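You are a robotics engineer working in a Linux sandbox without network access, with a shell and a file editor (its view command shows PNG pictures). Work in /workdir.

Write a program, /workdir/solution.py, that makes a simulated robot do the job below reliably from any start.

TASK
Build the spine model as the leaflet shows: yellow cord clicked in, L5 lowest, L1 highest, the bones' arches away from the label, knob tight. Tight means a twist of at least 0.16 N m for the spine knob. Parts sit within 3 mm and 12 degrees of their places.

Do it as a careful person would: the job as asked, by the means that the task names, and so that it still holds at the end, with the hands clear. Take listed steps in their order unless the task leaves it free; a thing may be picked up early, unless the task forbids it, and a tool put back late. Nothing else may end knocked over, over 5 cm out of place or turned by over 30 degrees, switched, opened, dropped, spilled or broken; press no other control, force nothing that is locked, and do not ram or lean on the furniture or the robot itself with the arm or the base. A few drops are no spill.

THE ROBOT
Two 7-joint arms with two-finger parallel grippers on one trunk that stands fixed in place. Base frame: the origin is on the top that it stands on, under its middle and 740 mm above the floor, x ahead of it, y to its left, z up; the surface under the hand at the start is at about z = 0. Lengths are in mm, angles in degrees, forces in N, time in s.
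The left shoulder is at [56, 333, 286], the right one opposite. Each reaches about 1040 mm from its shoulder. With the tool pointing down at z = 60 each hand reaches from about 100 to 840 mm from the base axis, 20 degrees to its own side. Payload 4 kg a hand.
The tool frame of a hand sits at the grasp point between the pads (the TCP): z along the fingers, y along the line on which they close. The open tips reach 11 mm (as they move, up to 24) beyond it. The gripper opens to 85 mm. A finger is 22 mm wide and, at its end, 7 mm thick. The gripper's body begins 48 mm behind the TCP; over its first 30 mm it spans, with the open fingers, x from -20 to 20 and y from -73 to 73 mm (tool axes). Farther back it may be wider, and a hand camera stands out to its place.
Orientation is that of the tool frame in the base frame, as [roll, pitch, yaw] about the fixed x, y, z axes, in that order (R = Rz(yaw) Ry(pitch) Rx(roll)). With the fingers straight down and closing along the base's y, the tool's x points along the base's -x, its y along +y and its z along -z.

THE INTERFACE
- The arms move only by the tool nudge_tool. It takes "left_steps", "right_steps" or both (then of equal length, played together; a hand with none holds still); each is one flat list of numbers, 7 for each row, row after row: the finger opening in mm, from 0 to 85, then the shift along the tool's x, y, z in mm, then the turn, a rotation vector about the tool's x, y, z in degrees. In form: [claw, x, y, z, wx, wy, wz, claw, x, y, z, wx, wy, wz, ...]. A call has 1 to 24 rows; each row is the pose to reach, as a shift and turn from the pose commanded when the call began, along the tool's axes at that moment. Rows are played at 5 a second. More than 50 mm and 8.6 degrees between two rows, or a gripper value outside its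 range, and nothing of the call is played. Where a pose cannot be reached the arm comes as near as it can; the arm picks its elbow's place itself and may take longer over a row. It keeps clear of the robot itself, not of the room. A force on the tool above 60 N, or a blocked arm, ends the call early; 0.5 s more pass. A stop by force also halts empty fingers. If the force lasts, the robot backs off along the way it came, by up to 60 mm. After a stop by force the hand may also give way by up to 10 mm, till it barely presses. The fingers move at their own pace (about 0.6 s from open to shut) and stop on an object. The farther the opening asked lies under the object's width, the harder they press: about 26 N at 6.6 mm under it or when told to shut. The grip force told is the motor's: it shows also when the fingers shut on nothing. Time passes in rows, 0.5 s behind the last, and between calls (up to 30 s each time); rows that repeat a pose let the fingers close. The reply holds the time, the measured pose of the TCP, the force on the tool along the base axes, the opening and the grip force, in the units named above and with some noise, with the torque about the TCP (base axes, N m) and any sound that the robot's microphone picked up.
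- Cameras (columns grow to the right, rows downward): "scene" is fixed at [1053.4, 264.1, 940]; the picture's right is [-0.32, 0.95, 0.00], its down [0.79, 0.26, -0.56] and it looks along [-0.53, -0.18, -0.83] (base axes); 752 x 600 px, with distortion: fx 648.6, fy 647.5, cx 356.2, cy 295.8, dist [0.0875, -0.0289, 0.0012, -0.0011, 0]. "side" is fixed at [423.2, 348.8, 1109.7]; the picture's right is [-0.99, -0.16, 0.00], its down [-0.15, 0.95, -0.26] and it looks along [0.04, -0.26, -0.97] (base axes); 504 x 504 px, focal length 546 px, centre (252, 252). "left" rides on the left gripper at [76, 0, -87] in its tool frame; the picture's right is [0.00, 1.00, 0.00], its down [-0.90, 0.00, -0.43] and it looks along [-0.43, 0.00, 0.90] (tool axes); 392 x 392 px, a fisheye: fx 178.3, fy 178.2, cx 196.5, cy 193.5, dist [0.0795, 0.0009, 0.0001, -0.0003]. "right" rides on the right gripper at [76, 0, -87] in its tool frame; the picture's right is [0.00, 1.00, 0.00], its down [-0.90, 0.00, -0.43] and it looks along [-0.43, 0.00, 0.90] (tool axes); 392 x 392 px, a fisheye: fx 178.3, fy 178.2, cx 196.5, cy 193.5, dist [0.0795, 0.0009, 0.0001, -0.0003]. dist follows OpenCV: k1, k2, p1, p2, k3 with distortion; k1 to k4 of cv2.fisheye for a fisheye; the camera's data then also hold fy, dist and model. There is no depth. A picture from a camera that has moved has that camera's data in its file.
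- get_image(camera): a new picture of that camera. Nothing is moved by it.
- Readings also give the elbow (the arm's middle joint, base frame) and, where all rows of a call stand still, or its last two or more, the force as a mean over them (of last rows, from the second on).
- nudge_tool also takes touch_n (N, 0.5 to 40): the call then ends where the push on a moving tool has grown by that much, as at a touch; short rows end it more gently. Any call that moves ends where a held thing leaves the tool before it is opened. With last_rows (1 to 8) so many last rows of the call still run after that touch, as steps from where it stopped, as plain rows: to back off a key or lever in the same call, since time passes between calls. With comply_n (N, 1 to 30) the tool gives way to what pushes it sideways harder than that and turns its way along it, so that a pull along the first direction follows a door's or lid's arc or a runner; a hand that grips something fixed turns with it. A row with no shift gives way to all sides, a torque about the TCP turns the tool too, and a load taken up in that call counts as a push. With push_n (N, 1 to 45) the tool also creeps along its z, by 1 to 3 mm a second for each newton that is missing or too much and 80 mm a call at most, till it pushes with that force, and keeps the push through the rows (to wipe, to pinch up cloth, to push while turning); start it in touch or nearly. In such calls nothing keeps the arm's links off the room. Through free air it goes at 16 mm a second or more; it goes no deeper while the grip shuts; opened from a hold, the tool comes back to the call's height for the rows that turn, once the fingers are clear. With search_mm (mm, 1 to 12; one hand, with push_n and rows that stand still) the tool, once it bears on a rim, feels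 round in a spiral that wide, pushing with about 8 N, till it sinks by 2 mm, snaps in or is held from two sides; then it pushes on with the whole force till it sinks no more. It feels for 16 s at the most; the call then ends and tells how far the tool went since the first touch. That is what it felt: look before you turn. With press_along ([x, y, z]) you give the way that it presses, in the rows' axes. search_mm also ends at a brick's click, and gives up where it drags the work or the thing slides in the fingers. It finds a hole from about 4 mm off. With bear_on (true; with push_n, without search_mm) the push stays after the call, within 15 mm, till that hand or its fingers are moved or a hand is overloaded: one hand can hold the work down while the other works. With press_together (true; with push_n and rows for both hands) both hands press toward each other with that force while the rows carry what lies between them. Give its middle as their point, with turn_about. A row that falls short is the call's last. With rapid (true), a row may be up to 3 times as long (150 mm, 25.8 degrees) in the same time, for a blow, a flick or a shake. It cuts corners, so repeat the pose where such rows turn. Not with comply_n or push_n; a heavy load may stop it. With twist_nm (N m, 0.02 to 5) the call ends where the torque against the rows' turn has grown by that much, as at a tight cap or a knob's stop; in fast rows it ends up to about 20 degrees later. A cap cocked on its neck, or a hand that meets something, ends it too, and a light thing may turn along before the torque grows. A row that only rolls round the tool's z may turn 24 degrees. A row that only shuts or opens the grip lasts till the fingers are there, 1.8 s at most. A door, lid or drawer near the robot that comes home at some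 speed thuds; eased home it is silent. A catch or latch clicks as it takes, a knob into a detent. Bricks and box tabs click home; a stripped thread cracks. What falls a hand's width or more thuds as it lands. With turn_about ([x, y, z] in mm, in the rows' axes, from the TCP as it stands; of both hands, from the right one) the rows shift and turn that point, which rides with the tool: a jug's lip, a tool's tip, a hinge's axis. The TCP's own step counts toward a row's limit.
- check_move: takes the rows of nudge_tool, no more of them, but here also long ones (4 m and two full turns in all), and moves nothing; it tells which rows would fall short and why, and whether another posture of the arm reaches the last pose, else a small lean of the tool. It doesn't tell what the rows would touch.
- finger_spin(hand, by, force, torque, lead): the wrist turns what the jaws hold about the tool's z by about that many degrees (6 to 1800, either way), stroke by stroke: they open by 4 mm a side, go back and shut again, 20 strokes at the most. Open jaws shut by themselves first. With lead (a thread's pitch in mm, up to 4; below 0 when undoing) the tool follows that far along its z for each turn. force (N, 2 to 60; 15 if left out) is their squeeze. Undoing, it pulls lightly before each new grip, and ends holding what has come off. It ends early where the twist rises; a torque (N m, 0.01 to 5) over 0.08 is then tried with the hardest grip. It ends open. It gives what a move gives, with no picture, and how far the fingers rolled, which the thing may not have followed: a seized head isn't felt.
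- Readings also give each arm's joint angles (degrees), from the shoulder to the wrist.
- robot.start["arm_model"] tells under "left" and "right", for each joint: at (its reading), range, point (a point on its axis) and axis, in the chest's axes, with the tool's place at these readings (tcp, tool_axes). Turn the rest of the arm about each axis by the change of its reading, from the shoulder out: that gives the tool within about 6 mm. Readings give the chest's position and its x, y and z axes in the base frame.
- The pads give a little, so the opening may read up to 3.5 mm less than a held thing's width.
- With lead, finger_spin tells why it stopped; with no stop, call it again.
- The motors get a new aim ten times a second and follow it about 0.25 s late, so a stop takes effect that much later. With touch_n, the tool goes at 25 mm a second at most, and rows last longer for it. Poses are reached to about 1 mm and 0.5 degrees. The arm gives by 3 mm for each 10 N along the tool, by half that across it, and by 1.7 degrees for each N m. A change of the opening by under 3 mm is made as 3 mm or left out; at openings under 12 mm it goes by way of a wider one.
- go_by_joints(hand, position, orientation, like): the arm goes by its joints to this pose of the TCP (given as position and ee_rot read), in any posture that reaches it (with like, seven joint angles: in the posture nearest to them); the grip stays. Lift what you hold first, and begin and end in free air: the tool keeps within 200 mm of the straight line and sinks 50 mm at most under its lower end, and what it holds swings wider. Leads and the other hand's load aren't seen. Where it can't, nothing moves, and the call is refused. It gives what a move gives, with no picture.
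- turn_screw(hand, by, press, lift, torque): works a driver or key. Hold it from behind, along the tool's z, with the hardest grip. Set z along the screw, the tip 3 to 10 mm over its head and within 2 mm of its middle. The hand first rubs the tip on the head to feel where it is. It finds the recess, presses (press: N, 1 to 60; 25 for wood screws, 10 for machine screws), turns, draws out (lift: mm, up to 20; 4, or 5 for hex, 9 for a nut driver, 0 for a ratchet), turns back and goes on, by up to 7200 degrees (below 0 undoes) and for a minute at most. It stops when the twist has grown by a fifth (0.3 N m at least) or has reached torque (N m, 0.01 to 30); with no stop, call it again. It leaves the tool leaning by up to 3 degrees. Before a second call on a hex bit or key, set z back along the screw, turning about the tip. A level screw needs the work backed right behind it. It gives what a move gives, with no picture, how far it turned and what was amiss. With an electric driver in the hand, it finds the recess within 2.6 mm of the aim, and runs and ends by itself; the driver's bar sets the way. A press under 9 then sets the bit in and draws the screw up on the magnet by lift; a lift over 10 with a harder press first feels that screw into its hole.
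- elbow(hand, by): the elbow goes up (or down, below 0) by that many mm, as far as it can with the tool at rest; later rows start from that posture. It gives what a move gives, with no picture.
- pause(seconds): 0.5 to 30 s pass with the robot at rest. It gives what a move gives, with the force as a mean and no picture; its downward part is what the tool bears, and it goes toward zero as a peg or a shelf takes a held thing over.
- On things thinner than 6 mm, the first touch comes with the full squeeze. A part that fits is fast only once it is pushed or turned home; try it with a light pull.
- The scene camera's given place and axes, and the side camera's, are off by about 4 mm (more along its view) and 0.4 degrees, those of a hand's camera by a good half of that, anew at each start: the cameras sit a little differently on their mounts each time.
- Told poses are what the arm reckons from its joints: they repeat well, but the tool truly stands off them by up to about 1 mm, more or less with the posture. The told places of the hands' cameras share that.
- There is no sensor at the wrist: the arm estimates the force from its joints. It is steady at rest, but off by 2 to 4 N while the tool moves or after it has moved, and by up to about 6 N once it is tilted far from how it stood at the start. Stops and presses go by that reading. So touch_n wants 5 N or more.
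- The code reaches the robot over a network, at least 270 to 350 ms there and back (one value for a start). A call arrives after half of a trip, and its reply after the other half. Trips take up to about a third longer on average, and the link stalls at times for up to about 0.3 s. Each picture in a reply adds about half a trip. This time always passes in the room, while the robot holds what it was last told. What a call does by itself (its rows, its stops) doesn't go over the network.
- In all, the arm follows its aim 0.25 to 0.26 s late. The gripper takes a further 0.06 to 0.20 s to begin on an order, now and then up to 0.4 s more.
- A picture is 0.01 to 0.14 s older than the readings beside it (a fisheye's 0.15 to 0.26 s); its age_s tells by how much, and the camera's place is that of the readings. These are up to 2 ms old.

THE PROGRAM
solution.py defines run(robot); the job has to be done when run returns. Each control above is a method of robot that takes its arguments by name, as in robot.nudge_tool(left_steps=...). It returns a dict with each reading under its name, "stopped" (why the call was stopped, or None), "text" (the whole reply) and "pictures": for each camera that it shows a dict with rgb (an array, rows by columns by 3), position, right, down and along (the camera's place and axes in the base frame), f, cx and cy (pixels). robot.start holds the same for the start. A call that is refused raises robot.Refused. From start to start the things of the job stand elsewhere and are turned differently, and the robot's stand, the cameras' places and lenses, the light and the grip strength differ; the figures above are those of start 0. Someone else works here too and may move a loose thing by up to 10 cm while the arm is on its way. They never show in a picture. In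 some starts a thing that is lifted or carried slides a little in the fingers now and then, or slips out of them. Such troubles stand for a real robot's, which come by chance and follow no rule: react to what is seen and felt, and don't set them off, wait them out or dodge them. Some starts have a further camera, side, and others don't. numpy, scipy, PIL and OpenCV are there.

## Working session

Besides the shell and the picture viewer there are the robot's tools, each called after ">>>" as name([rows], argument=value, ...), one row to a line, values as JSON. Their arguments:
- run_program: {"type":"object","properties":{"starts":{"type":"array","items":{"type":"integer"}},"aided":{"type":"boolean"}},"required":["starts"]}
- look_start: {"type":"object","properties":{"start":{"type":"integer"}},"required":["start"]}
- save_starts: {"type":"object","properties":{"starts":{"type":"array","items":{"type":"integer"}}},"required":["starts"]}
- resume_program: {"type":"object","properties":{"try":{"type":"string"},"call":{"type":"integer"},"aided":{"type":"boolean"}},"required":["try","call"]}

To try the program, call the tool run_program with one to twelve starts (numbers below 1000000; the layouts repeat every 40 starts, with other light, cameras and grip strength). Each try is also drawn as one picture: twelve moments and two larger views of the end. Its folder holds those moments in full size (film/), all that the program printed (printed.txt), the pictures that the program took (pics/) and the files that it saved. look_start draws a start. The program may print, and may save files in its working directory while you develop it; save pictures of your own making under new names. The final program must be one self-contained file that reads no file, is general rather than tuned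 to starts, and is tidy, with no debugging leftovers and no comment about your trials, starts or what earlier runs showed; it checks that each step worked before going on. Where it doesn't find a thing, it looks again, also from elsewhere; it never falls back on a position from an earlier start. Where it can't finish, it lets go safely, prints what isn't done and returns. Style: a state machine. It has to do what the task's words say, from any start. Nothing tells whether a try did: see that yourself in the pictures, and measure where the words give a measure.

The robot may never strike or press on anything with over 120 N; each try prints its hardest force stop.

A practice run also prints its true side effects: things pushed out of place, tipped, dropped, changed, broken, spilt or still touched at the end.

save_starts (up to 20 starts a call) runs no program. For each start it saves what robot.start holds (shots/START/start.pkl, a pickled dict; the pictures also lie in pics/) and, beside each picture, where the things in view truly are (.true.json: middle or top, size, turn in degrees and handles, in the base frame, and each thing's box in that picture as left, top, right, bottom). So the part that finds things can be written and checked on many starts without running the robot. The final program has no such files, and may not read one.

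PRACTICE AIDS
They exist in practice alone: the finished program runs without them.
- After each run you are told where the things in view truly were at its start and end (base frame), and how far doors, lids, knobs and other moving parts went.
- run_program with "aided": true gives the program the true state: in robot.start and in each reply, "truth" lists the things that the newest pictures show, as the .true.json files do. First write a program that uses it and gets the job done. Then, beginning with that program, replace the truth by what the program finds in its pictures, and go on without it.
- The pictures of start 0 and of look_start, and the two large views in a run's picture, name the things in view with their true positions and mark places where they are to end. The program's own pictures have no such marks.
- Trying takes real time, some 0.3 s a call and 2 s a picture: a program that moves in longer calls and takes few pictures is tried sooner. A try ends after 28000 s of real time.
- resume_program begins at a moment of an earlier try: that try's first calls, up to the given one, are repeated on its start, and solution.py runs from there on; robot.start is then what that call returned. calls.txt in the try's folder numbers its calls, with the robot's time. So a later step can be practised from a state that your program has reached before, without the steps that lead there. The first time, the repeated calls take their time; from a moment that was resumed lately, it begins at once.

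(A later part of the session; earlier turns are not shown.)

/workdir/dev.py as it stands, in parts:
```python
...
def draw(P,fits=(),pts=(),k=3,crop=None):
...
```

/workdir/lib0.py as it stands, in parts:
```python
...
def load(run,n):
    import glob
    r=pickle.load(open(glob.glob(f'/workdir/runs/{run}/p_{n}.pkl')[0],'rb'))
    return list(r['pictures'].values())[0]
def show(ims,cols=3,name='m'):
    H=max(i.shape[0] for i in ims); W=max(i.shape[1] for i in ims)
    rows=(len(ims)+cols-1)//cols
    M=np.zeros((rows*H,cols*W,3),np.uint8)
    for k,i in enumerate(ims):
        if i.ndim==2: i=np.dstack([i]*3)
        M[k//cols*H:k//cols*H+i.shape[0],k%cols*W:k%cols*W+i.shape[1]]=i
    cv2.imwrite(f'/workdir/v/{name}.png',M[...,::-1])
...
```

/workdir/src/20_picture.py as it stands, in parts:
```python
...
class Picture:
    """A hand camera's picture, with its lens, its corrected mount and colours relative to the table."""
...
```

```bash
cd /workdir; cat src/70_job.py
```

```text
# The job

SURVEY_POSES = [Pose([290, 170, 330], 180), Pose([240, -120, 330], 180), Pose([500, 40, 330], 180),
                Pose([650, 100, 305], 165, -25), Pose([420, -50, 330], 90)]
FURTHER_POSES = [Pose([330, -60, 330], 0), Pose([400, 230, 330], 0), Pose([430, 220, 330], 270),
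                 Pose([660, 250, 320], 180, -30), Pose([560, -30, 330], 140, -20)]
OFFSETS = [(0, 0), (0, 0), (0, 1), (0, -1), (1.8, 0), (-1.8, 0), (0, 2), (0, -2),
           (2, 1.3), (-2, -1.3), (2, -1.3), (-2, 1.3)]
WIGGLES = [(0, 0, 0), (0, 0, 4), (0, 0, -4), (0, 0.8, 0), (0, -0.8, 0), (1.2, 0, 0), (-1.2, 0, 0)]
LOWEST_HAND = 198.0         # any lower, and the stud meets the gripper's body
TWIST = 0.25                # N m: well over tight, and short of turning the stand
PATIENCE = 8                # setbacks allowed for one part


class State(Enum):
    UNFOLD = auto()
    SURVEY = auto()
    CHOOSE = auto()
    CALIBRATE = auto()
    APPROACH = auto()
    PICK = auto()
    CARRY = auto()
    SET_DOWN = auto()
    THREAD = auto()
    PLUG_IN = auto()
    PUT_ON_KNOB = auto()
    TIGHTEN = auto()
    CHECK = auto()
    RECOVER = auto()
    GIVE_UP = auto()
    FINISH = auto()
    END = auto()


class Job:
    """The state machine. Each state is the method of its name, which returns the next state."""

    def __init__(self, robot):
        self.robot = robot
        self.arms = [Arm(robot, "left"), Arm(robot, "right")]
        self.layout = Layout()
        self.plan = self.hold = self.failed = None
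        self.setbacks = self.choices = 0
        self.screwed = 0.0
        self.reviewed = self.tight = self.wrong_end = False

    def run(self):
        state = State.UNFOLD
        while state is not State.END:
            try:
                state = getattr(self, state.name.lower())()
            except (Setback, self.robot.Refused, ValueError, IndexError) as setback:
                print(f"Setback in {state.name.lower()}: {setback}.")
                self.setbacks, self.failed = self.setbacks + 1, state
                if state in (State.GIVE_UP, State.FINISH):
                    state = State.FINISH if state is State.GIVE_UP else State.END
                else:
                    state = State.RECOVER if self.setbacks <= PATIENCE else State.GIVE_UP

    # States

    def unfold(self):
        """Brings both arms into their working posture, the right one out of the way."""
        left, right = self.arms
        for arm in self.arms:
            arm.move(line(arm.pose, arm.pose.level(HIGH_Z)))
        right.unfold(right.parking)
        right.parked = True
        left.unfold(SURVEY_POSES[0].level(HIGH_Z))
        return State.SURVEY

    def survey(self):
        """Looks over the whole table, and from further places while something is missing."""
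        layout, arm = self.layout, self.use(self.arms[0])
        wanted, stand = STEPS[len(layout.built):], None
        pictures = [] if layout.trouble is None else self.look_around(layout.trouble, 75)
        for count, pose in enumerate(SURVEY_POSES + FURTHER_POSES, 1):
            arm.travel(arm.wound(pose), opening=85)
            pictures.append(arm.look())
            if count >= len(SURVEY_POSES) + min(len(layout.ghosts) // 2 * 3, len(FURTHER_POSES)):
                stand = stand or find_stand(pictures, layout.stand)
                layout.loose = find_parts(pictures, wanted, stand, layout.ghosts, layout.trouble) if stand else []
                if stand and len(layout.loose) == len(wanted):
                    break
        if stand is None:
            raise Setback("the stand and its label are not to be seen")
        score, leaflet = find_leaflet(pictures)
        layout.stand, layout.leaflet = stand, leaflet if score > 0.55 else layout.leaflet
        for thing in layout.loose:
            if thing.shape is CORD and thing.place.p[2] == CORD_IN_BLOCK:
                layout.block = Place(at(thing.place.p, 0))
        layout.bare = find_bare(pictures, layout.loose)
        note('survey', len(pictures), layout.stand.p, layout.stand.yaw, 'leaflet', score, leaflet.p, leaflet.yaw, [(t.shape.name, t.centre()[:3 if t.place.p[2] else 2], *([t.place.yaw, t.place.lean] if t.fallen else [])) for t in layout.loose])  # DEV
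        return State.CHOOSE

    def choose(self):
        """Takes the leaflet's next part, and finds an arm, a grip and a way for it."""
        layout = self.layout
        if len(layout.built) == len(STEPS):
            return State.FINISH
        shape = STEPS[len(layout.built)]
        things = [thing for thing in layout.loose if thing.shape is shape]
        self.choices += 1
        if self.choices > 2 * PATIENCE:
            raise Setback(f"no headway with the {shape.name}")
        self.arm.rise()
        self.arm.untwist()
        for plan in options(layout, self.arms, things):
            if self.has_way(plan):
                self.plan = plan
                note('plan', shape.name, plan.arm.name, 'fetch' * plan.fetch, plan.grip.point, plan.grip.yaw, plan.grip.tilt, plan.grasp.p, plan.arm.roll(plan.grasp), plan.way_out[-1].p, plan.arm.roll(plan.way_out[-1]), sum(q.p[2] > 290 for q in plan.way_out), len(plan.way_out), plan.arm.read("joint angles"))  # DEV
                return State.APPROACH if plan.arm.calibrated else State.CALIBRATE
            note('  rejected', shape.name, plan.arm.name, plan.fetch, plan.grip.yaw, plan.grip.tilt, plan.arm.roll(plan.grasp))  # DEV
        raise Setback(f"the {shape.name} is {'out of reach' if things else 'not to be seen'}")

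    def calibrate(self):
        """Finds how the camera sits on the hand, from pictures of the same things from several sides."""
        layout, arm, pictures = self.layout, self.arm, []
        poses = next((views for views in close_views(layout, arm)
                      if arm.can(arm.route(arm.pose, views[0]) + views)), [])
        if poses:
            arm.travel(arm.above(poses[0]), opening=85)
            pictures.append(arm.look())
            if not self.undisturbed(pictures[0], poses[0].p):
                return State.SURVEY
            for pose in poses + [arm.above(poses[-1])]:
                arm.move(line(arm.pose, pose))
                pictures.append(arm.look())
        else:
            pictures += self.look_around(self.plan.thing.centre(), 0)
        pictures += self.look_around(layout.stand.p, 0)
        stand = Thing(STAND, layout.stand)
        marks = [thing for thing in layout.loose if thing.shape is not CORD and not thing.raised]
        arm.mount = find_mount(pictures, [stand] + marks, arm.mount)
        arm.calibrated, layout.stand = True, stand.place
        return State.CHOOSE

    def approach(self):
        """Goes to the part, looking on the way whether all is still where it was."""
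        plan, arm, thing = self.plan, self.arm, self.plan.thing
        hover = plan.grasp.back(HOVER)
        arm.travel(arm.above(hover), opening=85)
        if not self.undisturbed(arm.look(), thing.centre()):
            return State.SURVEY
        arm.move(line(arm.pose, hover))
        arm.mend_drift(0.8)
        picture = arm.look()
        fit = measure(picture, thing)
        if fit is None:
            self.layout.ghosts.append(thing.centre())
            raise Setback(f"the {thing.shape.name} is not where it was")
        if thing.shape in VERTEBRAE and not thing.raised:
            levels = [shape for shape in VERTEBRAE if shape not in self.layout.built]
            if min(levels, key=lambda shape: colour_misfit(picture, shape, fit.place)) is not thing.shape:
                raise Setback(f"this is not the {thing.shape.name}")
        shift, period = apart(fit.place.p, thing.place.p), 360 if thing.fallen else thing.shape.period
        turned = wrap(fit.place.yaw - thing.place.yaw, period) if period else 0.0
        note('near', thing.shape.name, fit.place.p - thing.place.p, turned, fit.share)  # DEV
        thing.place = Place(fit.place.p, R=turn("z", turned) @ thing.place.R)
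        clear = hand_gap(plan.grasp, plan.grip.opening, self.layout.obstacles(thing)) > -2
        as_planned = shift < 8 and abs(turned) < 10 and abs(plan.grasp.yaw - hover.yaw) < 20
        return State.PICK if clear and as_planned else State.CHOOSE

    def pick(self):
        """Closes on the part and lifts it."""
        plan, arm, thing = self.plan, self.arm, self.plan.thing
        grasp = plan.grasp
        above = grasp.back(HOVER - 2)
        self.layout.failed_grasps.append(grasp)
        way = line(arm.pose, above, 5) + [above] + line(above, grasp.moved(-RAISED_SLACK * thing.raised * UP), 5)
        if not arm.follow(way, opening=plan.grip.opening, touch_n=9):
            if (grasp.p - arm.measured()[0]) @ grasp.R[:, 2] > 3:
                raise Setback(f"the hand met something at the {thing.shape.name}")
            arm.go(arm.pose.back(1.0))
        width = arm.grip(0)
        note('grip', thing.shape.name, width, arm.measured()[0] - grasp.p)  # DEV
        if not plan.grip.holds(width):
            raise Setback(f"the grip on the {thing.shape.name} is {width:.1f} mm wide")
        self.layout.failed_grasps.pop()
        self.hold = thing.place.within(*arm.measured())
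        self.hold.p[1] = thing.place.within(grasp.p, grasp.R).p[1]
        self.bring(line(arm.pose, grasp.moved(LIFT * UP), 15))
        return State.CARRY

    def carry(self):
        """Takes the held part along the planned way."""
        plan = self.plan
        self.bring(line(self.arm.pose, plan.way_out[1]) + plan.way_out[2:])
        if plan.fetch:
            return State.SET_DOWN
        return {CORD: State.PLUG_IN, KNOB: State.PUT_ON_KNOB}.get(plan.thing.shape, State.THREAD)

    def set_down(self):
        """Puts the held part on the table."""
        plan, arm = self.plan, self.arm
        arm.go(arm.pose.moved((0.5 - LIFT) * UP), step=5, touch_n=8)
        self.check_grip()
        place = self.held()
        if place.p[2] > 14 + plan.thing.place.p[2] and self.setbacks <= PATIENCE:
            self.layout.bare &= np.linalg.norm(TABLE - at(place.p, 0), axis=2) > 100
            raise Setback(f"something is in the way of setting the {plan.thing.shape.name} down")
        self.let_go(plan.grip.opening)
        plan.thing.place = plan.thing.laid(place(plan.thing.middle), place.yaw + 180 * self.wrong_end)
        self.wrong_end = False
        arm.move(line(arm.pose, arm.pose.back(HOVER)))
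        note('down', place.p, place.yaw)  # DEV
        return State.CHOOSE

    def thread(self):
        """Brings the part's hole over the stud and lowers it, trying a little aside where it lands on the stud."""
        for x, y in OFFSETS:
            target = self.touch_stud(self.layout.stand.R @ [x, y, 0])
            foot = self.held().p[2]
            if foot > STAND.stud_top - 7:
                self.hold.p[2] += foot - STAND.stud_top
            elif self.slide_on(target):
                self.let_go(self.plan.grip.width + 10)
                return State.CHECK
            self.raise_to(OVER_STUD)
        raise Setback(f"the {self.plan.thing.shape.name} does not go onto the rod")

    def plug_in(self):
        """Pushes the cord into the sacrum's socket until it snaps in."""
        layout, arm, pushes = self.layout, self.arm, 0
        for attempt, (x, y) in enumerate(OFFSETS):
            beside = layout.stand(SACRUM.socket + [18, 6, 0])
            self.bring(line(arm.pose, arm.pose.moved(at(beside - self.held().p, 0)), 20))
            sacrum = Fit(self.sight(), SACRUM, layout.on_stand(STAND.height), ON_TABLE * [[0.2], [0.2], [0.5]])
            target = Place(sacrum.place(SACRUM.socket + [x, y, 0]), self.held().yaw)
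            note('socket', target.p - layout.stand(SACRUM.socket), sacrum.share, wrap(sacrum.place.yaw - layout.stand.yaw))  # DEV
            self.bring(line(arm.pose, self.aim(target, SOCKET_TOP + 10), 15))
            arm.mend_drift(0.8)
            foot = self.lower(target, CORD_SEAT - 2, step=2, touch=8)
            note('cord', (x, y), self.held().p - at(target.p, 0), arm.read('force'))  # DEV
            if foot < SOCKET_TOP - 5 + min(attempt, 4):
                pushes += 1
                arm.go(arm.pose.moved(-14 * UP), step=1, touch_n=24)
                note('push', self.held().p - at(target.p, 0), arm.read('force'))  # DEV
                if "snap" in arm.reply["text"]:
                    note('pushed', arm.pose.p, arm.measured()[0], arm.read('force'))  # DEV
                    self.let_go(30)
                    note('unloaded', arm.pose.p, arm.measured()[0], arm.read('force'))  # DEV
                    return State.CHECK
            self.raise_to(SOCKET_TOP + 16)
            if pushes == 2 and self.plan.thing.fallen:
                self.wrong_end = True
                break
        raise Setback("the cord does not snap in")

    def put_on_knob(self):
        """Learns the stud's height with the knob's flat underside, then lets the knob sink onto the stud."""
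        arm = self.arm
        for side in (1, -1, 1):
            self.touch_stud(4.5 * side * arm.R[:, 1])
            self.hold.p[2] += self.held().p[2] - STAND.stud_top
            self.raise_to(OVER_STUD)
            self.touch_stud(np.zeros(3))
            if self.held().p[2] > STAND.stud_top - 3.5:
                arm.follow([arm.pose] * 2, search_mm=4, push_n=8)
                arm.adopt()
                self.check_grip()
                note('search', self.held().p - self.layout.stand.p, arm.read('force'))  # DEV
            aside = at(self.held().p - self.layout.stand.p, 0)
            if np.linalg.norm(aside) > 3:
                self.bring(line(arm.pose, arm.pose.moved(aside * (1.5 / np.linalg.norm(aside) - 1)), 2))
            if abs(self.held().p[2] - KNOB_START) < 2.2:
                self.let_go(self.plan.grip.opening)
                self.screwed = 0.0
                return State.TIGHTEN
            self.raise_to(OVER_STUD + 5)
        raise Setback("the knob does not go onto the stud")

    def tighten(self):
        """Spins the knob down the stud until the twist is reached twice running."""
        arm, grip, rises = self.arm, self.plan.grip, 0
        facing = arm.pose.yaw - grip.yaw - self.layout.stand.yaw
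        pose = arm.wound(grip.pose(self.layout.on_stand(KNOB_START, turned=facing)))
        if np.linalg.norm(pose.p - arm.pose.p) > 15:
            arm.travel(pose.back(20), opening=grip.opening)
        arm.go(pose, step=4, touch_n=8)
        for _ in range(8):
            height = pose.p[2] - self.screwed
            if abs(arm.pose.p[2] - height) > 2:
                note('relevel', arm.pose.p[2], height)  # DEV
                arm.go(arm.pose.level(height), step=2, touch_n=8)
            stop = arm.spin(40 if rises else 1800, lead=PITCH, torque=TWIST, force=15)["stopped"] or ""
            self.screwed = min(self.screwed + PITCH * abs(arm.reply.get("fingers rolled", 0)) / 360, KNOB_TRAVEL)
            note('spin', arm.reply.get('fingers rolled'), stop, arm.measured()[0], arm.read('ft_torque'))  # DEV
            if "nothing" in stop:
                break
            rises = rises + 1 if "twist" in stop else 0
            if rises == 2:
                self.tight = True
                return State.CHECK
        raise Setback("the knob does not get tight")

    def check(self):
        """Looks whether the part has come to rest in its place."""
        layout, arm, thing = self.layout, self.arm, self.plan.thing
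        arm.rise()
        for turned in (0, 70, 70):
            yaw = arm.pose.yaw + arm.sign * turned * (1 if arm.roll(arm.pose) < 150 else -1)
            arm.travel(arm.above(Pose(layout.stand.p - 50 * heading(yaw), yaw)), opening=85)
            if is_seated(arm.look(), thing.shape, layout.next_place()):
                if thing.shape is KNOB and not self.tight:
                    return State.TIGHTEN
                layout.loose.remove(thing)
                layout.built.append(thing.shape)
                self.setbacks, self.choices, self.reviewed = 0, 0, False
                layout.ghosts, layout.trouble = [], None
                return State.CHOOSE
        raise Setback(f"the {thing.shape.name} is not in its place")

    def recover(self):
        """Gets the hand free, setting down what it still holds, and starts over with a fresh look."""
        if self.failed not in (State.UNFOLD, State.SURVEY, State.CHOOSE, State.CALIBRATE, State.RECOVER):
            self.layout.trouble = at(self.arm.pose.p, 0)
        if self.find_room():
            return State.CARRY
        return State.CHECK if self.failed in (State.THREAD, State.PUT_ON_KNOB, State.TIGHTEN) else State.SURVEY

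    def give_up(self):
        """Sets down what the hand still holds."""
        if self.find_room():
            self.carry()
            self.set_down()
        return State.FINISH

    def finish(self):
        """Tells what is left undone and takes the hand away."""
        left = ", ".join(shape.name for shape in STEPS[len(self.layout.built):])
        print(f"Not done: {left}." if left else "The spine model is built.")
        if self.hold is not None:
            self.arm.go(self.arm.pose.moved(-self.held().p[2] * UP), step=5, touch_n=8)
            self.let_go(self.plan.grip.opening)
        self.arm.rise()
        self.arm.untwist()
        self.arm.park()
        return State.END

    # Moving and holding

    def use(self, arm):
        """Gives the table to this arm."""
        for other in self.arms:
            if other is not arm:
                other.park()
        self.arm = arm
        return arm

    def has_way(self, plan):
        """Whether the arm can follow a clear way to the part and on with it. The plan keeps the way on."""
        arm, way_in = plan.arm, plan.way_in(self.layout)
        if way_in and self.use(arm).can(way_in):
            for plan.way_out in plan.ways_out(self.layout, self.arms, plan.grasp.moved(LIFT * UP)):
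                if arm.can(way_in + plan.way_out):
                    return True
        return False

    def held(self):
        return self.hold.carried(*self.arm.measured())

    def aim(self, target, z):
        """The tool pose that has the held part upright over the target, with its foot at z."""
        pose = pose_like(np.zeros(3), target.R @ self.hold.R.T, self.arm.pose.yaw)
        return pose.moved(at(target.p, z) - pose.R @ self.hold.p)

    def bring(self, path):
        arrived = self.arm.follow(path)
        self.check_grip()
        if not arrived:
            raise Setback(f"the {self.plan.thing.shape.name} did not get where it was sent")

    def lower(self, target, z, step, touch):
        """Lowers the held part until its foot is at z or it touches. Returns the foot's height."""
        foot = self.held().p[2]
        self.arm.follow(line(self.arm.pose, self.aim(target, foot), step)
                        + line(self.aim(target, foot), self.aim(target, z), step), touch_n=touch)
        self.check_grip()
        return self.held().p[2]

    def raise_to(self, z):
        self.bring(line(self.arm.pose, self.arm.pose.moved((z - self.held().p[2]) * UP), 8))

    def touch_stud(self, aside):
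        """Lowers the held part onto the stud, or that far aside of it. Returns the place aimed at."""
        self.sight()
        arm, stand, period, yaw = self.arm, self.layout.stand, self.plan.thing.shape.period, self.held().yaw
        target = Place(stand.p + aside, yaw - (wrap(yaw - stand.yaw, period) if period else 0.0))
        self.bring(line(arm.pose, self.aim(target, OVER_STUD - 5), 15))
        arm.mend_drift(0.8)
        self.lower(target, STAND.stud_top - (14 if self.plan.thing.shape is KNOB else 10), step=2, touch=7)
        note('stud', self.plan.thing.shape.name, aside[:2], stand.R.T @ (self.held().p - stand.p), arm.read('force'))  # DEV
        return target

    def slide_on(self, target):
        """Takes a part that is on the stud down the rod as far as the hand can go, with a wiggle where it catches."""
        depth = max(self.layout.seat() + 0.5, LOWEST_HAND - self.arm.measured()[0][2] + self.held().p[2])
        for x, y, turned in WIGGLES:
            foot = self.lower(Place(target([x, y, 0]), target.yaw + turned), depth, step=4, touch=10)
            note('rod', (x, y, turned), target.R.T @ (self.held().p - target.p), depth, self.arm.read('force'))  # DEV
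            if foot < max(depth + 2, STAND.shoulder - 8):
                return True
            self.raise_to(foot + 4)
        return False

    def check_grip(self):
        if not self.plan.grip.holds(self.arm.width()) or "left the tool" in self.arm.reply["text"]:
            note('SLIP', self.plan.thing.shape.name, self.held().p, self.arm.width())  # DEV
            self.hold = None
            raise Setback(f"the {self.plan.thing.shape.name} has slipped from the fingers")

    def let_go(self, opening):
        self.arm.grip(opening)
        self.hold = None

    def find_room(self):
        """Raises the hand. Where it holds a part, plans a way to a free spot for it and returns True."""
        arm, plan = self.arm, self.plan
        if self.hold is None:
            if arm.opening == 0 and arm.width() > 1:
                arm.grip(min(arm.width() + 10, 85))
            arm.rise()
            return False
        arm.rise()
        self.check_grip()
        plan.fetch = True
        for plan.way_out in plan.ways_out(self.layout, self.arms, arm.pose):
            if arm.can(plan.way_out):
                return True
        plan.way_out = [arm.pose] + arm.route(arm.pose, plan.grasp.moved(LIFT * UP))
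        return True

    # Looking

    def look_around(self, spot, distance):
        """Pictures of a spot from up to three sides, taken from travel height."""
        arm, pictures = self.arm, []
        for roll in (40, 160, 280):
            yaw = bearing(spot - arm.shoulder) + arm.sign * roll
            pose = arm.above(Pose(spot - distance * heading(yaw), yaw))
            way = arm.route(arm.pose, pose)
            if path_gap(arm, way[len(way) // 2:], 85, self.layout.obstacles()) > 0 and arm.can(way):
                arm.travel(pose, opening=85)
                pictures.append(arm.look())
        return pictures

    def sight(self):
        """Measures the stand, and how the part lies in the fingers, in one picture."""
        arm, layout, shape = self.arm, self.layout, self.plan.thing.shape
        picture = arm.look()
        if not self.plan.thing.fallen:
            stand, confirmed = measure_stand(picture, layout.stand)
            if stand is None:
                raise Setback("the stand is not where it was")
            if confirmed or apart(stand.p, layout.stand.p) > 1.5:
                layout.stand = stand
        p, R = arm.measured()
        self.hold = measure_hold(picture, shape, self.held(), p, R)
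        return picture

    def undisturbed(self, picture, spot):
        """Whether the tall things, and all things near the spot, are still where they were seen."""
        layout = self.layout
        for thing in [] if self.reviewed else layout.loose + [Thing(STAND, layout.stand)]:
            centre, tall = thing.centre(), layout.obstacles(thing)
            near = apart(centre, spot) < (330 if thing.shape in (STAND, CORD) else 200)
            if near and shows(picture, thing.shape, centre):
                hidden = point_gap(np.linspace(centre, picture.position, 30), tall[tall[:, 2] > 60]) < 12
                if (thing.shape is STAND or not hidden) and measure(picture, thing) is None:
                    print(f"The {thing.shape.name} seems to have been moved.")
                    note('MOVED', thing.shape.name, centre)  # DEV
                    self.reviewed = True
                    return False
        return True


def run(robot):
    Job(robot).run()
```

```bash
cd /workdir; grep -n -i "get_image\|finger_spin" runs/034_start990438/calls.txt | awk '{print substr($0,1,120)}' | tail -130 | head -70; ls runs/034_start990438/pics | head -20; cat dev.py; cat lib0.py
```

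```text
39:39 103.0 s get_image
43:43 127.4 s get_image
45:45 130.5 s get_image
51:51 145.3 s get_image
58:58 159.8 s get_image
62:62 167.0 s get_image
64:64 169.3 s get_image
70:70 181.6 s get_image
77:77 196.9 s get_image
82:82 204.7 s get_image
84:84 207.7 s get_image
89:89 220.6 s get_image
96:96 234.8 s get_image
100:100 241.8 s get_image
102:102 244.8 s get_image
107:107 255.1 s get_image
114:114 269.2 s get_image
116:116 272.6 s get_image
120:120 276.7 s get_image
122:122 279.7 s get_image
128:128 294.5 s get_image
135:135 308.5 s get_image
142:142 325.5 s get_image
144:144 328.4 s get_image
146:146 332.9 s get_image
148:148 337.6 s get_image
150:150 340.3 s get_image
154:154 348.5 s get_image
157:157 353.3 s get_image
160:160 358.4 s get_image
164:164 372.5 s get_image
166:166 375.5 s get_image
178:178 399.0 s get_image
180:180 402.1 s get_image
185:185 414.1 s get_image
192:192 428.2 s get_image
196:196 437.1 s get_image
198:198 440.2 s get_image
204:204 456.1 s get_image
211:211 470.2 s get_image
215:215 476.6 s get_image
217:217 479.5 s get_image
223:223 495.1 s get_image
230:230 510.1 s get_image
234:234 516.2 s get_image
236:236 519.1 s get_image
241:241 530.6 s get_image
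248:248 544.7 s get_image
252:252 550.1 s get_image
254:254 553.1 s get_image
259:259 564.4 s get_image
266:266 578.7 s get_image
272:272 593.3 s get_image
274:274 596.1 s get_image
279:279 608.1 s get_image
287:287 623.9 s get_image
293:293 640.8 s get_image
295:295 644.4 s get_image
310:310 677.8 s get_image
312:312 680.6 s get_image
317:317 692.4 s get_image
324:324 705.2 s get_image
326:326 708.5 s get_image
328:328 711.9 s get_image
331:331 716.1 s get_image
334:334 721.0 s get_image
337:337 726.0 s get_image
339:339 729.2 s get_image
341:341 732.5 s get_image
343:343 735.8 s get_image
000_left.json
000_left.png
000_right.json
000_right.png
000_scene.json
000_scene.png
000_side.json
000_side.png
008_left.json
008_left.png
010_left.json
010_left.png
013_left.json
013_left.png
016_left.json
016_left.png
018_left.json
018_left.png
026_left.json
026_left.png
import glob,pickle,sys
import lib0
from lib0 import show,data,ortho
for f in sorted(glob.glob('/workdir/src/*.py')):
    exec(compile(open(f).read(),f,'exec'))
X,Y=np.eye(3)[:2]
def cpic(run,d):
    return Picture(d['pic'],pickle.load(open(glob.glob(f'/workdir/runs/{run}/mount_{d["arm"]}.pkl')[0],'rb')))
def cortho(P,pl,z,x0,x1,y0,y1,res,grid=10):
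    a=np.arange(x0,x1,res); b=np.arange(y1,y0,-res)
    L=np.stack(np.broadcast_arrays(a[None,:],b[:,None],z),-1)
    uv=P.project(pl(L)).astype(np.float32)
    im=cv2.remap(np.ascontiguousarray(P.data['rgb']),uv[...,0],uv[...,1],cv2.INTER_CUBIC)
    if grid:
        for g in np.arange(np.ceil(x0/grid)*grid,x1,grid):
            for h in np.arange(np.ceil(y0/grid)*grid,y1,grid):
                cv2.circle(im,(int(round((g-x0)/res)),int(round((y1-h)/res))),1 if (g or h) else 3,(255,0,0),-1)
    return im
LEVEL={(88,86):5,(84,86):4,(90,85):3,(82,85):2,(74,84):1}
def level(t): return LEVEL[tuple(int(v) for v in t['size'][:2])]
def tplace(t):
    n=t['name']; pl=Place(at(t['centre'],0),t['yaw'])
    if n=='vertebra': return Place(pl([0,-(t['size'][1]-31-level(t))/2,0]),t['yaw'])
    if n=='sacrum': return Place(pl([0,-11,0]),t['yaw'])
    return pl
def shots():
    from stats import truth
    import os
    for s in sorted(int(x) for x in os.listdir('/workdir/shots')):
        st=pickle.load(open(f'/workdir/shots/{s}/start.pkl','rb'))
        yield s,[Picture(st['pictures'][c],np.zeros(6)) for c in('left','right')],truth(s)
KIND={'spinal disc':DISC,'sacrum':SACRUM,'spine knob':KNOB,'yellow nerve cord':CORD}
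def tshape(t): return VERTEBRAE[5-level(t)] if t['name']=='vertebra' else KIND.get(t['name'])
def tlayout(T):
    L=Layout()
    for t in T:
        sh=tshape(t)
        if sh is CORD: L.block=Place(at(t["centre"],0)); L.loose.append(Thing(CORD,Place(at(t["centre"],6))))
        elif sh: L.loose.append(Thing(sh,tplace(t)))
        elif t['name']=='spine stand': L.stand=tplace(t)
        elif t['name']=='leaflet': L.leaflet=Place(tplace(t)([0,-96.5,0]),t['yaw'])
    if L.leaflet is None: L.leaflet=Place([680,-185,0],180)
    L.bare=(np.abs(TABLE[...,1])<310)&(TABLE[...,0]<1000)
    return L
SH={s.name:s for s in [DISC,SACRUM,KNOB,CORD,STAND]+VERTEBRAE}
def note(*a): pass
def pics(run):
    L=pickle.load(open(glob.glob(f'/workdir/runs/{run}/pics.pkl')[0],'rb'))
    for d in L:
        d['pic']['rgb']=cv2.imdecode(d['pic']['rgb'],1)
        for k in('stand','hold','place'): d[k]=d[k] and Place(d[k][0],R=d[k][1])
        d['shape']=SH.get(d['shape'])
    return L
def pic(d,mount=None): return Picture(d['pic'],d['mount'] if mount is None else mount,d['width'])
def draw(P,fits=(),pts=(),k=3,crop=None):
    im=cv2.resize(np.ascontiguousarray(P.data['rgb']),None,fx=k,fy=k,interpolation=cv2.INTER_CUBIC)
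    q=lambda uv:tuple(int(round(v)) for v in (np.array(uv)+0.5)*k-0.5)
    for f in fits:
        for uv,e,w in zip(P.project(f.place(f.local)),f.edge,f.weight):
            cv2.circle(im,q(uv),1,(255,0,0) if w>0.3 else (0,0,255),-1)
    for p in pts:
        for uv in P.project(np.atleast_2d(p)): cv2.circle(im,q(uv),1,(0,255,0),-1)
    if crop: im=im[crop[1]*k:crop[3]*k,crop[0]*k:crop[2]*k]
    return im
import numpy as np, pickle, os
from scipy.spatial.transform import Rotation as Rot
def Rz(a): return Rot.from_euler('z',a,degrees=True).as_matrix()
def Ry(a): return Rot.from_euler('y',a,degrees=True).as_matrix()
def Rx(a): return Rot.from_euler('x',a,degrees=True).as_matrix()
DOWN=np.diag([-1.,1,-1])
def ori(yaw,tilt=0):
    # yaw 0: camera on the -x side; tilt>0 : fingers point toward +x(yaw), camera goes low
    return Rz(yaw)@Ry(-tilt)@DOWN
class B:
    def __init__(s,robot):
        s.r=robot; s.last=robot.start; s.n=0
        s.w={h:min(85,robot.start[h+'_gripper_width']) for h in('left','right')}
    def pose(s,h):
        return np.array(s.last[h+'_position']),Rot.from_euler('xyz',s.last[h+'_ee_rot'],degrees=True).as_matrix()
    def go(s,h,p,R=None,w=None,step=40,astep=7.5,**kw):
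        for it in range(6):
            p0,R0=s.pose(h)
            if R is None: R=R0
            if w is not None: s.w[h]=w
            d=R0.T@(np.array(p,float)-p0); rv=Rot.from_matrix(R0.T@R).as_rotvec(degrees=True)
            n=int(max(1,np.ceil(np.linalg.norm(d)/step),np.ceil(np.linalg.norm(rv)/astep)))
            m=min(n,22)
            rows=[]
            for i in list(range(1,m+1))+[m]:
                rows+=[float(s.w[h])]+list(map(float,d*i/n))+list(map(float,rv*i/n))
            s.last=s.r.nudge_tool(**{h+'_steps':rows},**kw)
            if m==n or s.last['stopped']: break
        return s.last
    def pic(s,c,name=None):
        r=s.r.get_image(camera=c); s.n+=1
        pickle.dump(r,open(f'p_{name or s.n}.pkl','wb')); return r
import cv2
def project(c,P):
    P=np.asarray(P,float); d=P-c['position']
    x,y,z=d@c['right'],d@c['down'],d@c['along']
    k=c.get('dist'); fy=c.get('fy',c['f'])
    if c.get('model')=='fisheye':
        r=np.hypot(x,y)+1e-9; t=np.arctan2(r,z); t2=t*t
        s=t*(1+t2*(k[0]+t2*(k[1]+t2*(k[2]+t2*k[3]))))/r
        u,v=x*s,y*s
    else:
        u,v=x/z,y/z
        if k is not None:
            r2=u*u+v*v; s=1+r2*(k[0]+r2*(k[1]+r2*k[4]))
            u,v=u*s+2*k[2]*u*v+k[3]*(r2+2*u*u), v*s+k[2]*(r2+2*v*v)+2*k[3]*u*v
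    return np.stack([c['f']*u+c['cx'],fy*v+c['cy']],-1)
def ortho(c,o,ex,ey,hw,hh,res,grid=10):
    a=np.arange(-hw,hw,res); b=np.arange(-hh,hh,res)
    P=np.array(o,float)+a[None,:,None]*np.array(ex,float)-b[:,None,None]*np.array(ey,float)
    uv=project(c,P).astype(np.float32)
    im=cv2.remap(np.ascontiguousarray(c['rgb']),uv[...,0],uv[...,1],cv2.INTER_CUBIC)
    if grid:
        for g in np.arange(-(hw//grid)*grid,hw,grid):
            for h in np.arange(-(hh//grid)*grid,hh,grid):
                cv2.circle(im,(int(round((g+hw)/res)),int(round((h+hh)/res))),2 if (g or h) else 4,(255,0,0),-1)
    return im
def load(run,n):
    import glob
    r=pickle.load(open(glob.glob(f'/workdir/runs/{run}/p_{n}.pkl')[0],'rb'))
    return list(r['pictures'].values())[0]
def show(ims,cols=3,name='m'):
    H=max(i.shape[0] for i in ims); W=max(i.shape[1] for i in ims)
    rows=(len(ims)+cols-1)//cols
    M=np.zeros((rows*H,cols*W,3),np.uint8)
    for k,i in enumerate(ims):
        if i.ndim==2: i=np.dstack([i]*3)
        M[k//cols*H:k//cols*H+i.shape[0],k%cols*W:k%cols*W+i.shape[1]]=i
    cv2.imwrite(f'/workdir/v/{name}.png',M[...,::-1])
def campose(cam,R): return np.array(cam,float)-R@np.array([76,0,-87.])
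def data(run):
    import glob
    return pickle.load(open(glob.glob(f'/workdir/runs/{run}/data.pkl')[0],'rb'))
```

View /workdir/runs/034_start990438/film.png

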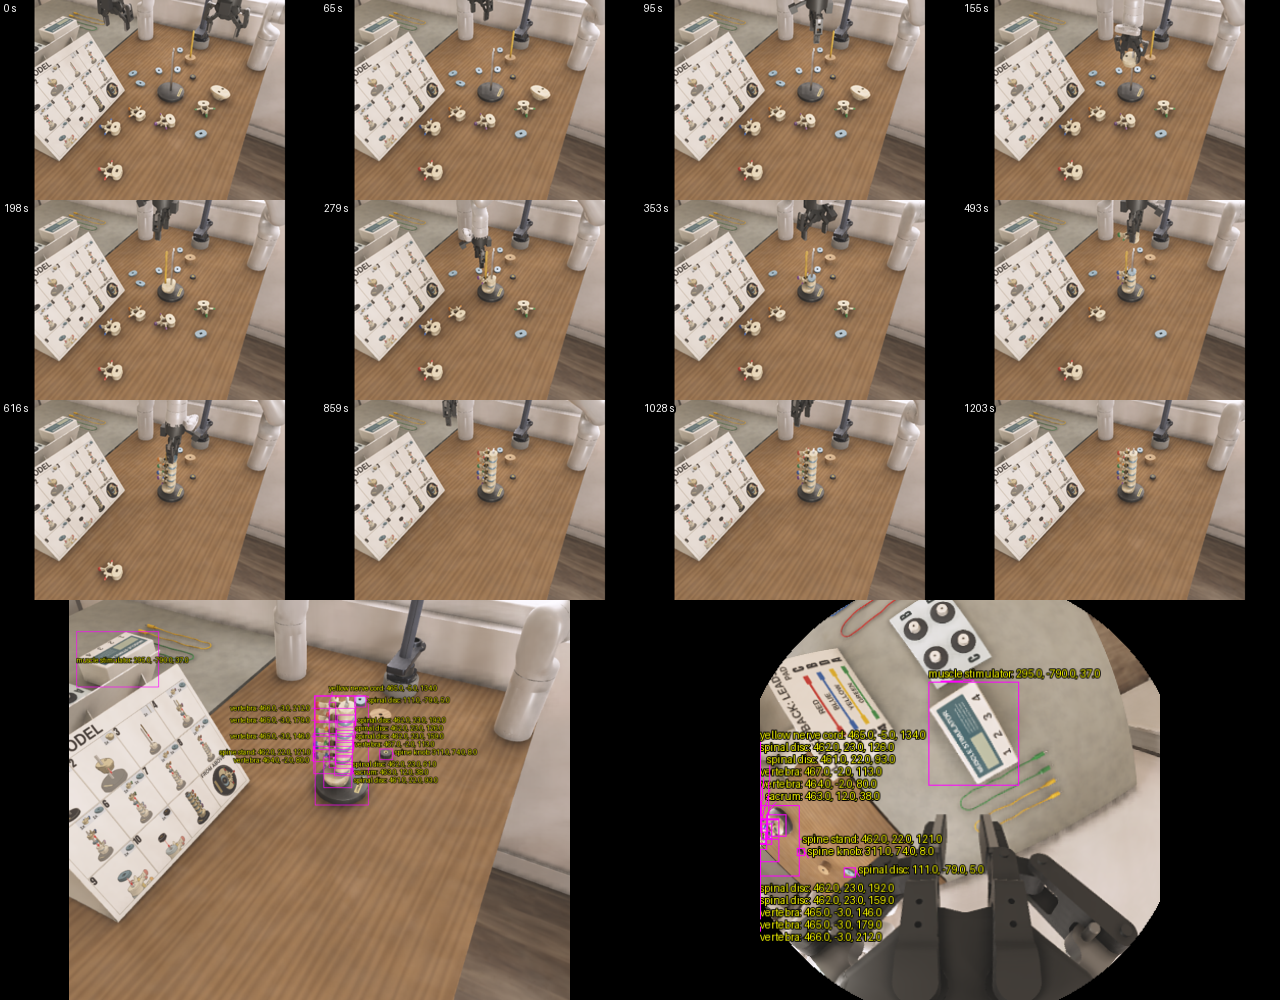

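```bash
cd /workdir; cat src/20_picture.py src/40_shapes.py src/45_measures.py
```

```text
# Pictures, and fitting outlines to them

def ramp(values, none, full):
    return np.clip((values - none) / (full - none), 0, 1)


class Picture:
    """A hand camera's picture, with its lens, its corrected mount and colours relative to the table."""

    def __init__(self, data, mount, opening=85.0):
        self.data, self.opening = data, opening
        self.rgb = np.asarray(data["rgb"], np.float32)
        self.focal = np.array([data["f"], data.get("fy", data["f"])])
        self.centre = np.array([data["cx"], data["cy"]])
        self.remount(mount)
        pixels = np.dstack(np.meshgrid(np.arange(self.rgb.shape[1]), np.arange(self.rgb.shape[0])))
        du, dv = np.moveaxis(pixels - self.centre, 2, 0)
        past_fingers = (dv < 5 + 0.2 * opening) | ((np.abs(du) < 0.66 * opening) & (dv < 1.2 * opening))
        self.clear = ndimage.binary_erosion(self.rgb.max(2) > 6, iterations=3) & past_fingers
        rays = self.rays(pixels)
        ground = self.position - rays * (self.position[2] / np.minimum(rays[..., 2:], -0.05))
        on_table = self.clear & (np.abs(ground[..., 0] - 520) < 520) & (np.abs(ground[..., 1]) < 340)
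        smooth = cv2.GaussianBlur(self.rgb, (0, 0), 0.6)
        log = np.log(smooth + 6)
        colour = np.dstack([log[..., 0] - log[..., 1], log[..., 2] - log[..., 1], log[..., 1]])
        sample = colour[on_table if on_table.sum() > 500 else self.clear]
        warmth = sample[:, 0] - sample[:, 1]
        table = np.median(sample[warmth > np.percentile(warmth, 90) - 0.2], axis=0)
        self.brightness = float(np.exp(table[2]))
        self.red, self.blue, light = np.moveaxis(colour - table, 2, 0).astype(np.float32)
        cool = self.blue - self.red
        bright = ramp(light, 0.0, np.clip(0.6 * np.log(261 / self.brightness), 0.05, 0.2))
        clipped_blue = ramp(smooth[..., 2], 225, 245) * ramp(smooth[..., 2] - smooth[..., 0], 8, 24)
        self.looks = {
            "wood": ramp(cool, 0.3, 0.15) * ramp(cool, -0.3, -0.18),
            "pale": ramp(cool, 0.12, 0.28) * bright,
            "blue": np.maximum(ramp(cool, 0.38, 0.56), clipped_blue) * bright,
            "dark": ramp(cool, 0.12, 0.26) * ramp(light, 0.22, 0.02),
            "cream": ramp(cool, 0.45, 0.35) * ramp(light, -0.05, 0.2),
            "brass": ramp(cool, 0.35, 0.15),
            "yellow": ramp(self.blue, -0.12, -0.3),
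            "dull": ramp(light, 0.3, 0.0),
        }

    def remount(self, mount):
        axes = np.array([self.data["right"], self.data["down"], self.data["along"]]).T
        self.position = self.data["position"] + axes @ mount[:3]
        self.axes = axes @ Rotation.from_rotvec(mount[3:], degrees=True).as_matrix()

    def bend(self, angle):
        k = self.data["dist"]
        a2 = angle * angle
        return angle * (1 + a2 * (k[0] + a2 * (k[1] + a2 * (k[2] + a2 * k[3]))))

    def project(self, points):
        d = (points - self.position) @ self.axes
        r = np.hypot(d[..., 0], d[..., 1]) + 1e-9
        return self.centre + self.focal * d[..., :2] * (self.bend(np.arctan2(r, d[..., 2])) / r)[..., None]

    def rays(self, pixels):
        d = (np.asarray(pixels, float) - self.centre) / self.focal
        r = np.hypot(d[..., 0], d[..., 1]) + 1e-9
        angles = np.linspace(0, 1.6, 400)
        angle = np.interp(r, self.bend(angles), angles)
        return np.concatenate([d * (np.sin(angle) / r)[..., None], np.cos(angle)[..., None]], -1) @ self.axes.T

    def sample(self, image, points):
        uv = self.project(points)
        return ndimage.map_coordinates(image, [uv[..., 1], uv[..., 0]], order=1)

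    def sees(self, points):
        return self.sample(self.clear.astype(np.float32), points) > 0.99

    def steepness(self, point):
        """1 for a point straight under the camera, 0 for one level with it."""
        d = self.position - point
        return float(d[2] / np.linalg.norm(d))


# The things of the job

def oval(width, depth, z=0.0, y=0.0, power=2.4, count=16):
    """Points and outward normals of a level, rounded oval."""
    t = (np.arange(count) + 0.5) * 2 * np.pi / count
    half = np.array([width, depth]) / 2
    xy = half * d / (np.abs(d) ** power).sum(1, keepdims=True) ** (1 / power)
    normal = np.sign(xy) * np.abs(xy / half) ** (power - 1) / half
    normal /= np.linalg.norm(normal, axis=1, keepdims=True)
    return np.c_[xy + [0, y], np.full(count, z)], np.c_[normal, np.zeros(count)]


def ring(*args, **options):
    return oval(*args, **options)[0]


def circle(diameter, z=0.0, count=16):
    return ring(diameter, diameter, z, power=2, count=count)


def oblong(width, depth, z, y=0.0, count=7):
    """Points and outward normals on the sides of a level rectangle."""
    rows = []
    for side in (-1, 1):
        rows += [(t * width, y + side * depth / 2, z, 0, side, 0) for t in np.linspace(-0.35, 0.35, count)]
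        rows += [(side * width / 2, y + t * depth, z, side, 0, 0) for t in np.linspace(-0.25, 0.25, 5)]
    return np.array(rows, float)[:, :3], np.array(rows, float)[:, 3:]


def mirrored(*points):
    return np.array([(side * x, y, z) for x, y, z in points for side in (-1, 1)], float)


def column(low, high):
    return np.arange(low, high + 1, 7.0)[:, None] * UP


def silhouette(eye, upper, lower):
    """The outermost points of two level ovals as seen from the eye, and which of them face away from it."""
    flat = [eye + (points - eye) * eye[2] / (eye[2] - points[:, 2:]) for points, _ in (upper, lower)]
    outer = ((flat[0] - flat[1]) * upper[1]).sum(1, keepdims=True) > 0
    points, normals = np.where(outer, upper[0], lower[0]), np.where(outer, upper[1], lower[1])
    return points, normals, ((eye - points) * normals).sum(1) < 0.08 * eye[2]


class Shape:
    """A kind of thing. Its origin is under its hole and its local +y is its back.

    probes: (look, weight, points) by which it is known; around: points of the table beside it;
    solid: points that the hand has to keep clear of; period: the turn after which it looks the same."""

    period = 360.0
    middle = np.zeros(3)

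    def image(self, picture):
        return picture.rgb[..., 2]

    def shown(self, picture, points, normals):
        return picture.sees(points)

    def off_pads(self, picture, points):
        """Which points of a held outline lie clear of the pads, whose shade shifts the edge."""
        return np.abs((points - picture.data["position"]) @ picture.data["right"]) < 0.41 * picture.opening

    def hole(self):
        points, normals = oblong(10.6, 7.6, self.height)
        return points, -normals

    def outline(self, eye, held):
        points, normals = (np.concatenate(side) for side in zip(*self.edges(eye, held)))
        return points, normals, np.cross(UP, normals)


class Disc(Shape):
    name, height, radius, period = "disc", 9.0, 25.0, 180.0
    probes = [("blue", 1.0, ring(35, 21, 9))]
    around = ring(60, 44)
    solid = np.r_[ring(49, 33, 9, count=24), ring(25, 16, 9, count=8)]

    def edges(self, eye, held):
        points, normals, far = silhouette(eye, *(oval(48.8, 32.7, z, power=2.45, count=48) for z in (9, 0)))
        return [(points[far | held], normals[far | held]), self.hole()]


class Vertebra(Shape):
    height, radius = 24.0, 48.0
    middle = np.array([0.0, 25.0, 0.0])
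    around = np.r_[np.roll(ring(68, 48), -7, axis=0)[:10],
                   mirrored((35, 15, 0), (33, 44, 0), (22, 56, 0), (14, 66, 0))]
    arch = np.r_[mirrored((13, 22, 20), (13, 30, 20), (7, 40, 20), (22, 27, 20), (18, 38, 26)),
                 [[0, 46, 18], [0, 52, 18]]]
    probes = [("pale", 1.0, ring(34, 22, 24, count=12)), ("pale", 1.2, arch),
              ("dull", 0.3, np.array([[0.0, 27.0, 20.0]]))]

    def __init__(self, level, span, tip_colour):
        self.name, self.tip_colour = f"L{level}", np.array(tip_colour)
        self.width, self.depth = 41.1 + 2.9 * level, 31.0 + level
        self.tips = np.r_[mirrored((span - 5, 30, 20)), [[0, 63, 14]]]
        self.solid = np.r_[ring(self.width, self.depth, 24, count=24), ring(25, 16, 24, count=8), self.arch + 3 * UP,
                           mirrored((span, 31, 22), (span - 7, 30, 22), (28, 28, 22), (4, 60, 20)), [[0, 68, 18]]]

    def edges(self, eye, held):
        points, normals, far = silhouette(eye, *(oval(self.width, self.depth, z, power=2.35, count=48)
                                                 for z in (24, 0)))
        front, canal = points[:, 1] < 0.25 * self.depth, np.abs(points[:, 0]) < 7
        free = (front & (far | held)) | (canal & far)
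        return [(points[free], normals[free]), self.hole()]


class Sacrum(Shape):
    name, height, radius = "sacrum", 36.0, 45.0
    middle = np.array([0.0, 11.0, 0.0])
    socket = np.array([0.0, 28.0, 36.0])
    probes = [("pale", 1.0, np.r_[ring(72, 46, 36, 11, count=20), mirrored((18, 11, 36))]),
              ("pale", 0.2, np.array([[0.0, -8.0, 36.0], [0.0, 19.0, 36.0]])),
              ("dull", 0.2, np.array([[0.0, 0.0, 36.0], [0.0, 29.0, 36.0]]))]
    around = ring(104, 72, 0, 11)
    solid = np.r_[ring(89, 56, 33, 11, count=32), ring(45, 28, 36, 11, count=10)]

    def edges(self, eye, held):
        points, normals, far = silhouette(eye, oval(80, 55.4, 36, 11.2, 2.5, 48), oval(89, 55.4, 30.5, 11.2, 2.5, 48))
        rim, outward = oval(12, 12, power=2, count=20)
        return [(points[far], normals[far]), self.hole(), (rim + self.socket, -outward)]


class Knob(Shape):
    name, height, radius, period = "knob", 15.0, 15.0, 0.0
    probes = [("dark", 1.0, circle(20, 15, 12)), ("brass", 0.3, circle(7, 15, 6))]
    around = circle(42)
    solid = circle(30, 15)

    def image(self, picture):
        return picture.rgb[..., 0] + 0.5 * (picture.rgb[..., 1] - picture.rgb[..., 2])

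    def edges(self, eye, held):
        points, normals, far = silhouette(eye, *(oval(29, 29, z, power=2, count=24) for z in (15, 0)))
        bore, outward = oval(6.3, 6.3, 15, power=2, count=10)
        return [oval(10.8, 10.8, 15, power=2, count=20), (bore, -outward), (points[far | held], -normals[far | held])]


class Stand(Shape):
    name, height, radius = "stand", 20.0, 62.0
    stud_top, shoulder = 242.0, 218.0
    probes = [("dark", 1.0, np.r_[circle(104, 20)[:10], circle(56, 20, 8)]),
              ("cream", 0.5, mirrored((6, -43, 20), (14, -43, 20), (23, -43, 20)))]
    around = circle(142, 0, 24)
    solid = np.r_[circle(124, 20, 48), circle(95, 20, 24)]

    def image(self, picture):
        return 2 * (picture.rgb[..., 2] - picture.rgb[..., 0])

    def shown(self, picture, points, normals):
        inside = picture.sample(picture.looks["dark"], points - 9 * normals)
        outside = picture.sample(picture.looks["wood"], points + 9 * normals)
        return picture.sees(points) & (inside > 0.4) & (outside > 0.4)

    def edges(self, eye, held):
        return [silhouette(eye, *(oval(124, 124, z, power=2, count=72) for z in (20, 0)))[:2]]


class Label(Shape):
    face = np.array([(x, y, 20.0) for x in range(-24, 25, 8) for y in (-46, -40)])
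    around = np.r_[mirrored((5, -54, 20), (14, -53, 20), (33, -42, 20), (8, -32, 20), (22, -32, 20))]

    def image(self, picture):
        return picture.rgb[..., 0]

    def edges(self, eye, held):
        return [oblong(56, 12, 20, -43, count=15)]


class Cord(Shape):
    name, height, radius, period, thickness = "cord", 179.0, 28.0, 0.0, 9.0
    probes = [("yellow", 1.0, column(40, 170))]
    solid = column(0, 179)
    block = np.r_[circle(56, 31, 24), circle(30, 31, 8)]

    def image(self, picture):
        return 2 * (picture.rgb[..., 1] - picture.rgb[..., 2])

    def off_pads(self, picture, points):
        return points[:, 2] < points[:, 2].min() + 135

    def outline(self, eye, held):
        side = heading(bearing(eye) + 90)
        rows = [(z * UP + 4.5 * s * side, s * side, UP) for z in np.linspace(12 if held else 36, 150, 14)
                for s in (-1, 1)]
        for z, way in [(174.5, UP), (4.5, -UP)][:2 if held else 1]:
            view = (z * UP - eye) / np.linalg.norm(z * UP - eye)
            out = way - (way @ view) * view
            for angle in np.radians(np.linspace(-40, 40, 5)):
                normal = np.cos(angle) * out / np.linalg.norm(out) + np.sin(angle) * side
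                rows.append((z * UP + 4.5 * normal, normal, np.cross(view, normal)))
        return tuple(np.array(rows).transpose(1, 0, 2))


DISC, SACRUM, KNOB, STAND, LABEL, CORD = Disc(), Sacrum(), Knob(), Stand(), Label(), Cord()
VERTEBRAE = [Vertebra(5, 44, (0.02, 0.45)), Vertebra(4, 42, (-0.22, 0.42)), Vertebra(3, 45, (-0.33, -0.06)),
             Vertebra(2, 41, (0.04, -0.14)), Vertebra(1, 37, (0.25, 0.11))]
STEPS = [SACRUM, CORD] + [part for vertebra in VERTEBRAE for part in (DISC, vertebra)] + [DISC, KNOB]
LEAFLET = np.array(
    [(x, share * depth, share * 265) for x in np.linspace(-210, 210, 22) for share in np.linspace(0, 1, 16)
     for depth in ((134, 193) if abs(x) > 205 else (134,))]
    + [(x, y, z) for x in (-210, 210) for y in range(20, 194, 20) for z in range(0, min(2 * y, 265), 20)])

HOVER = 45.0                # from the near look to the grasp
LIFT = 45.0                 # a carried part's height over the table
OVER_STUD = STAND.stud_top + 13
SOCKET_TOP = STAND.height + SACRUM.height
CORD_SEAT = 44.0            # the cord's foot once it has snapped in
CORD_IN_BLOCK = 6.0         # the cord's foot in its block
TABLE_SIDE = 365.0
RAISED_SLACK = 6.0          # how unsure the height is of a part that lies on something
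KNOB_START = 236.2          # the knob's underside where its thread begins to take
KNOB_TRAVEL, PITCH = 6.0, 1.0


class Thing:
    """A shape at a place."""

    def __init__(self, shape, place):
        self.shape, self.place = shape, place

    @property
    def fallen(self):
        return self.place.lean > 45

    @property
    def raised(self):
        return self.shape is not CORD and self.place.p[2] > 1

    @property
    def middle(self):
        return self.shape.height / 2 * UP if self.fallen else self.shape.middle

    def centre(self):
        return self.place(self.middle)

    def laid(self, spot, yaw):
        """Its place once it is set down with its middle on the spot."""
        R = turn("z", yaw) @ turn("y", 90 if self.fallen else 0)
        return Place(at(spot, CORD.thickness / 2 if self.fallen else 0) - R @ self.middle, R=R)

    def solid(self, margin):
        return padded(self.place(self.shape.solid), margin)
```

```bash
cd /workdir; cat runs/034_start990438/pics/324_left.json; cat > /tmp/a.py <<'E'
from dev import *
import json
from PIL import Image
def lp(run,n,c='left',mount=np.zeros(6)):
    d=json.load(open(f'runs/{run}/pics/{n:03d}_{c}.json'))
    d={k:(np.array(v) if isinstance(v,list) else v) for k,v in d.items()}
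    d['rgb']=np.array(Image.open(f'runs/{run}/pics/{n:03d}_{c}.png').convert('RGB'))
    return Picture(d,mount)
ims=[]
for n in (266,324,326,328):
    P=lp('034_start990438',n)
    ims.append(draw(P,k=3,crop=(90,30,300,260)))
show(ims,2)
E
python - < /tmp/a.py
```

```text
cat: runs/034_start990438/pics/324_left.json: No such file or directory
Traceback (most recent call last):
  File "<stdin>", line 11, in <module>
  File "<stdin>", line 5, in lp
FileNotFoundError: [Errno 2] No such file or directory: 'runs/034_start990438/pics/266_left.json'
```

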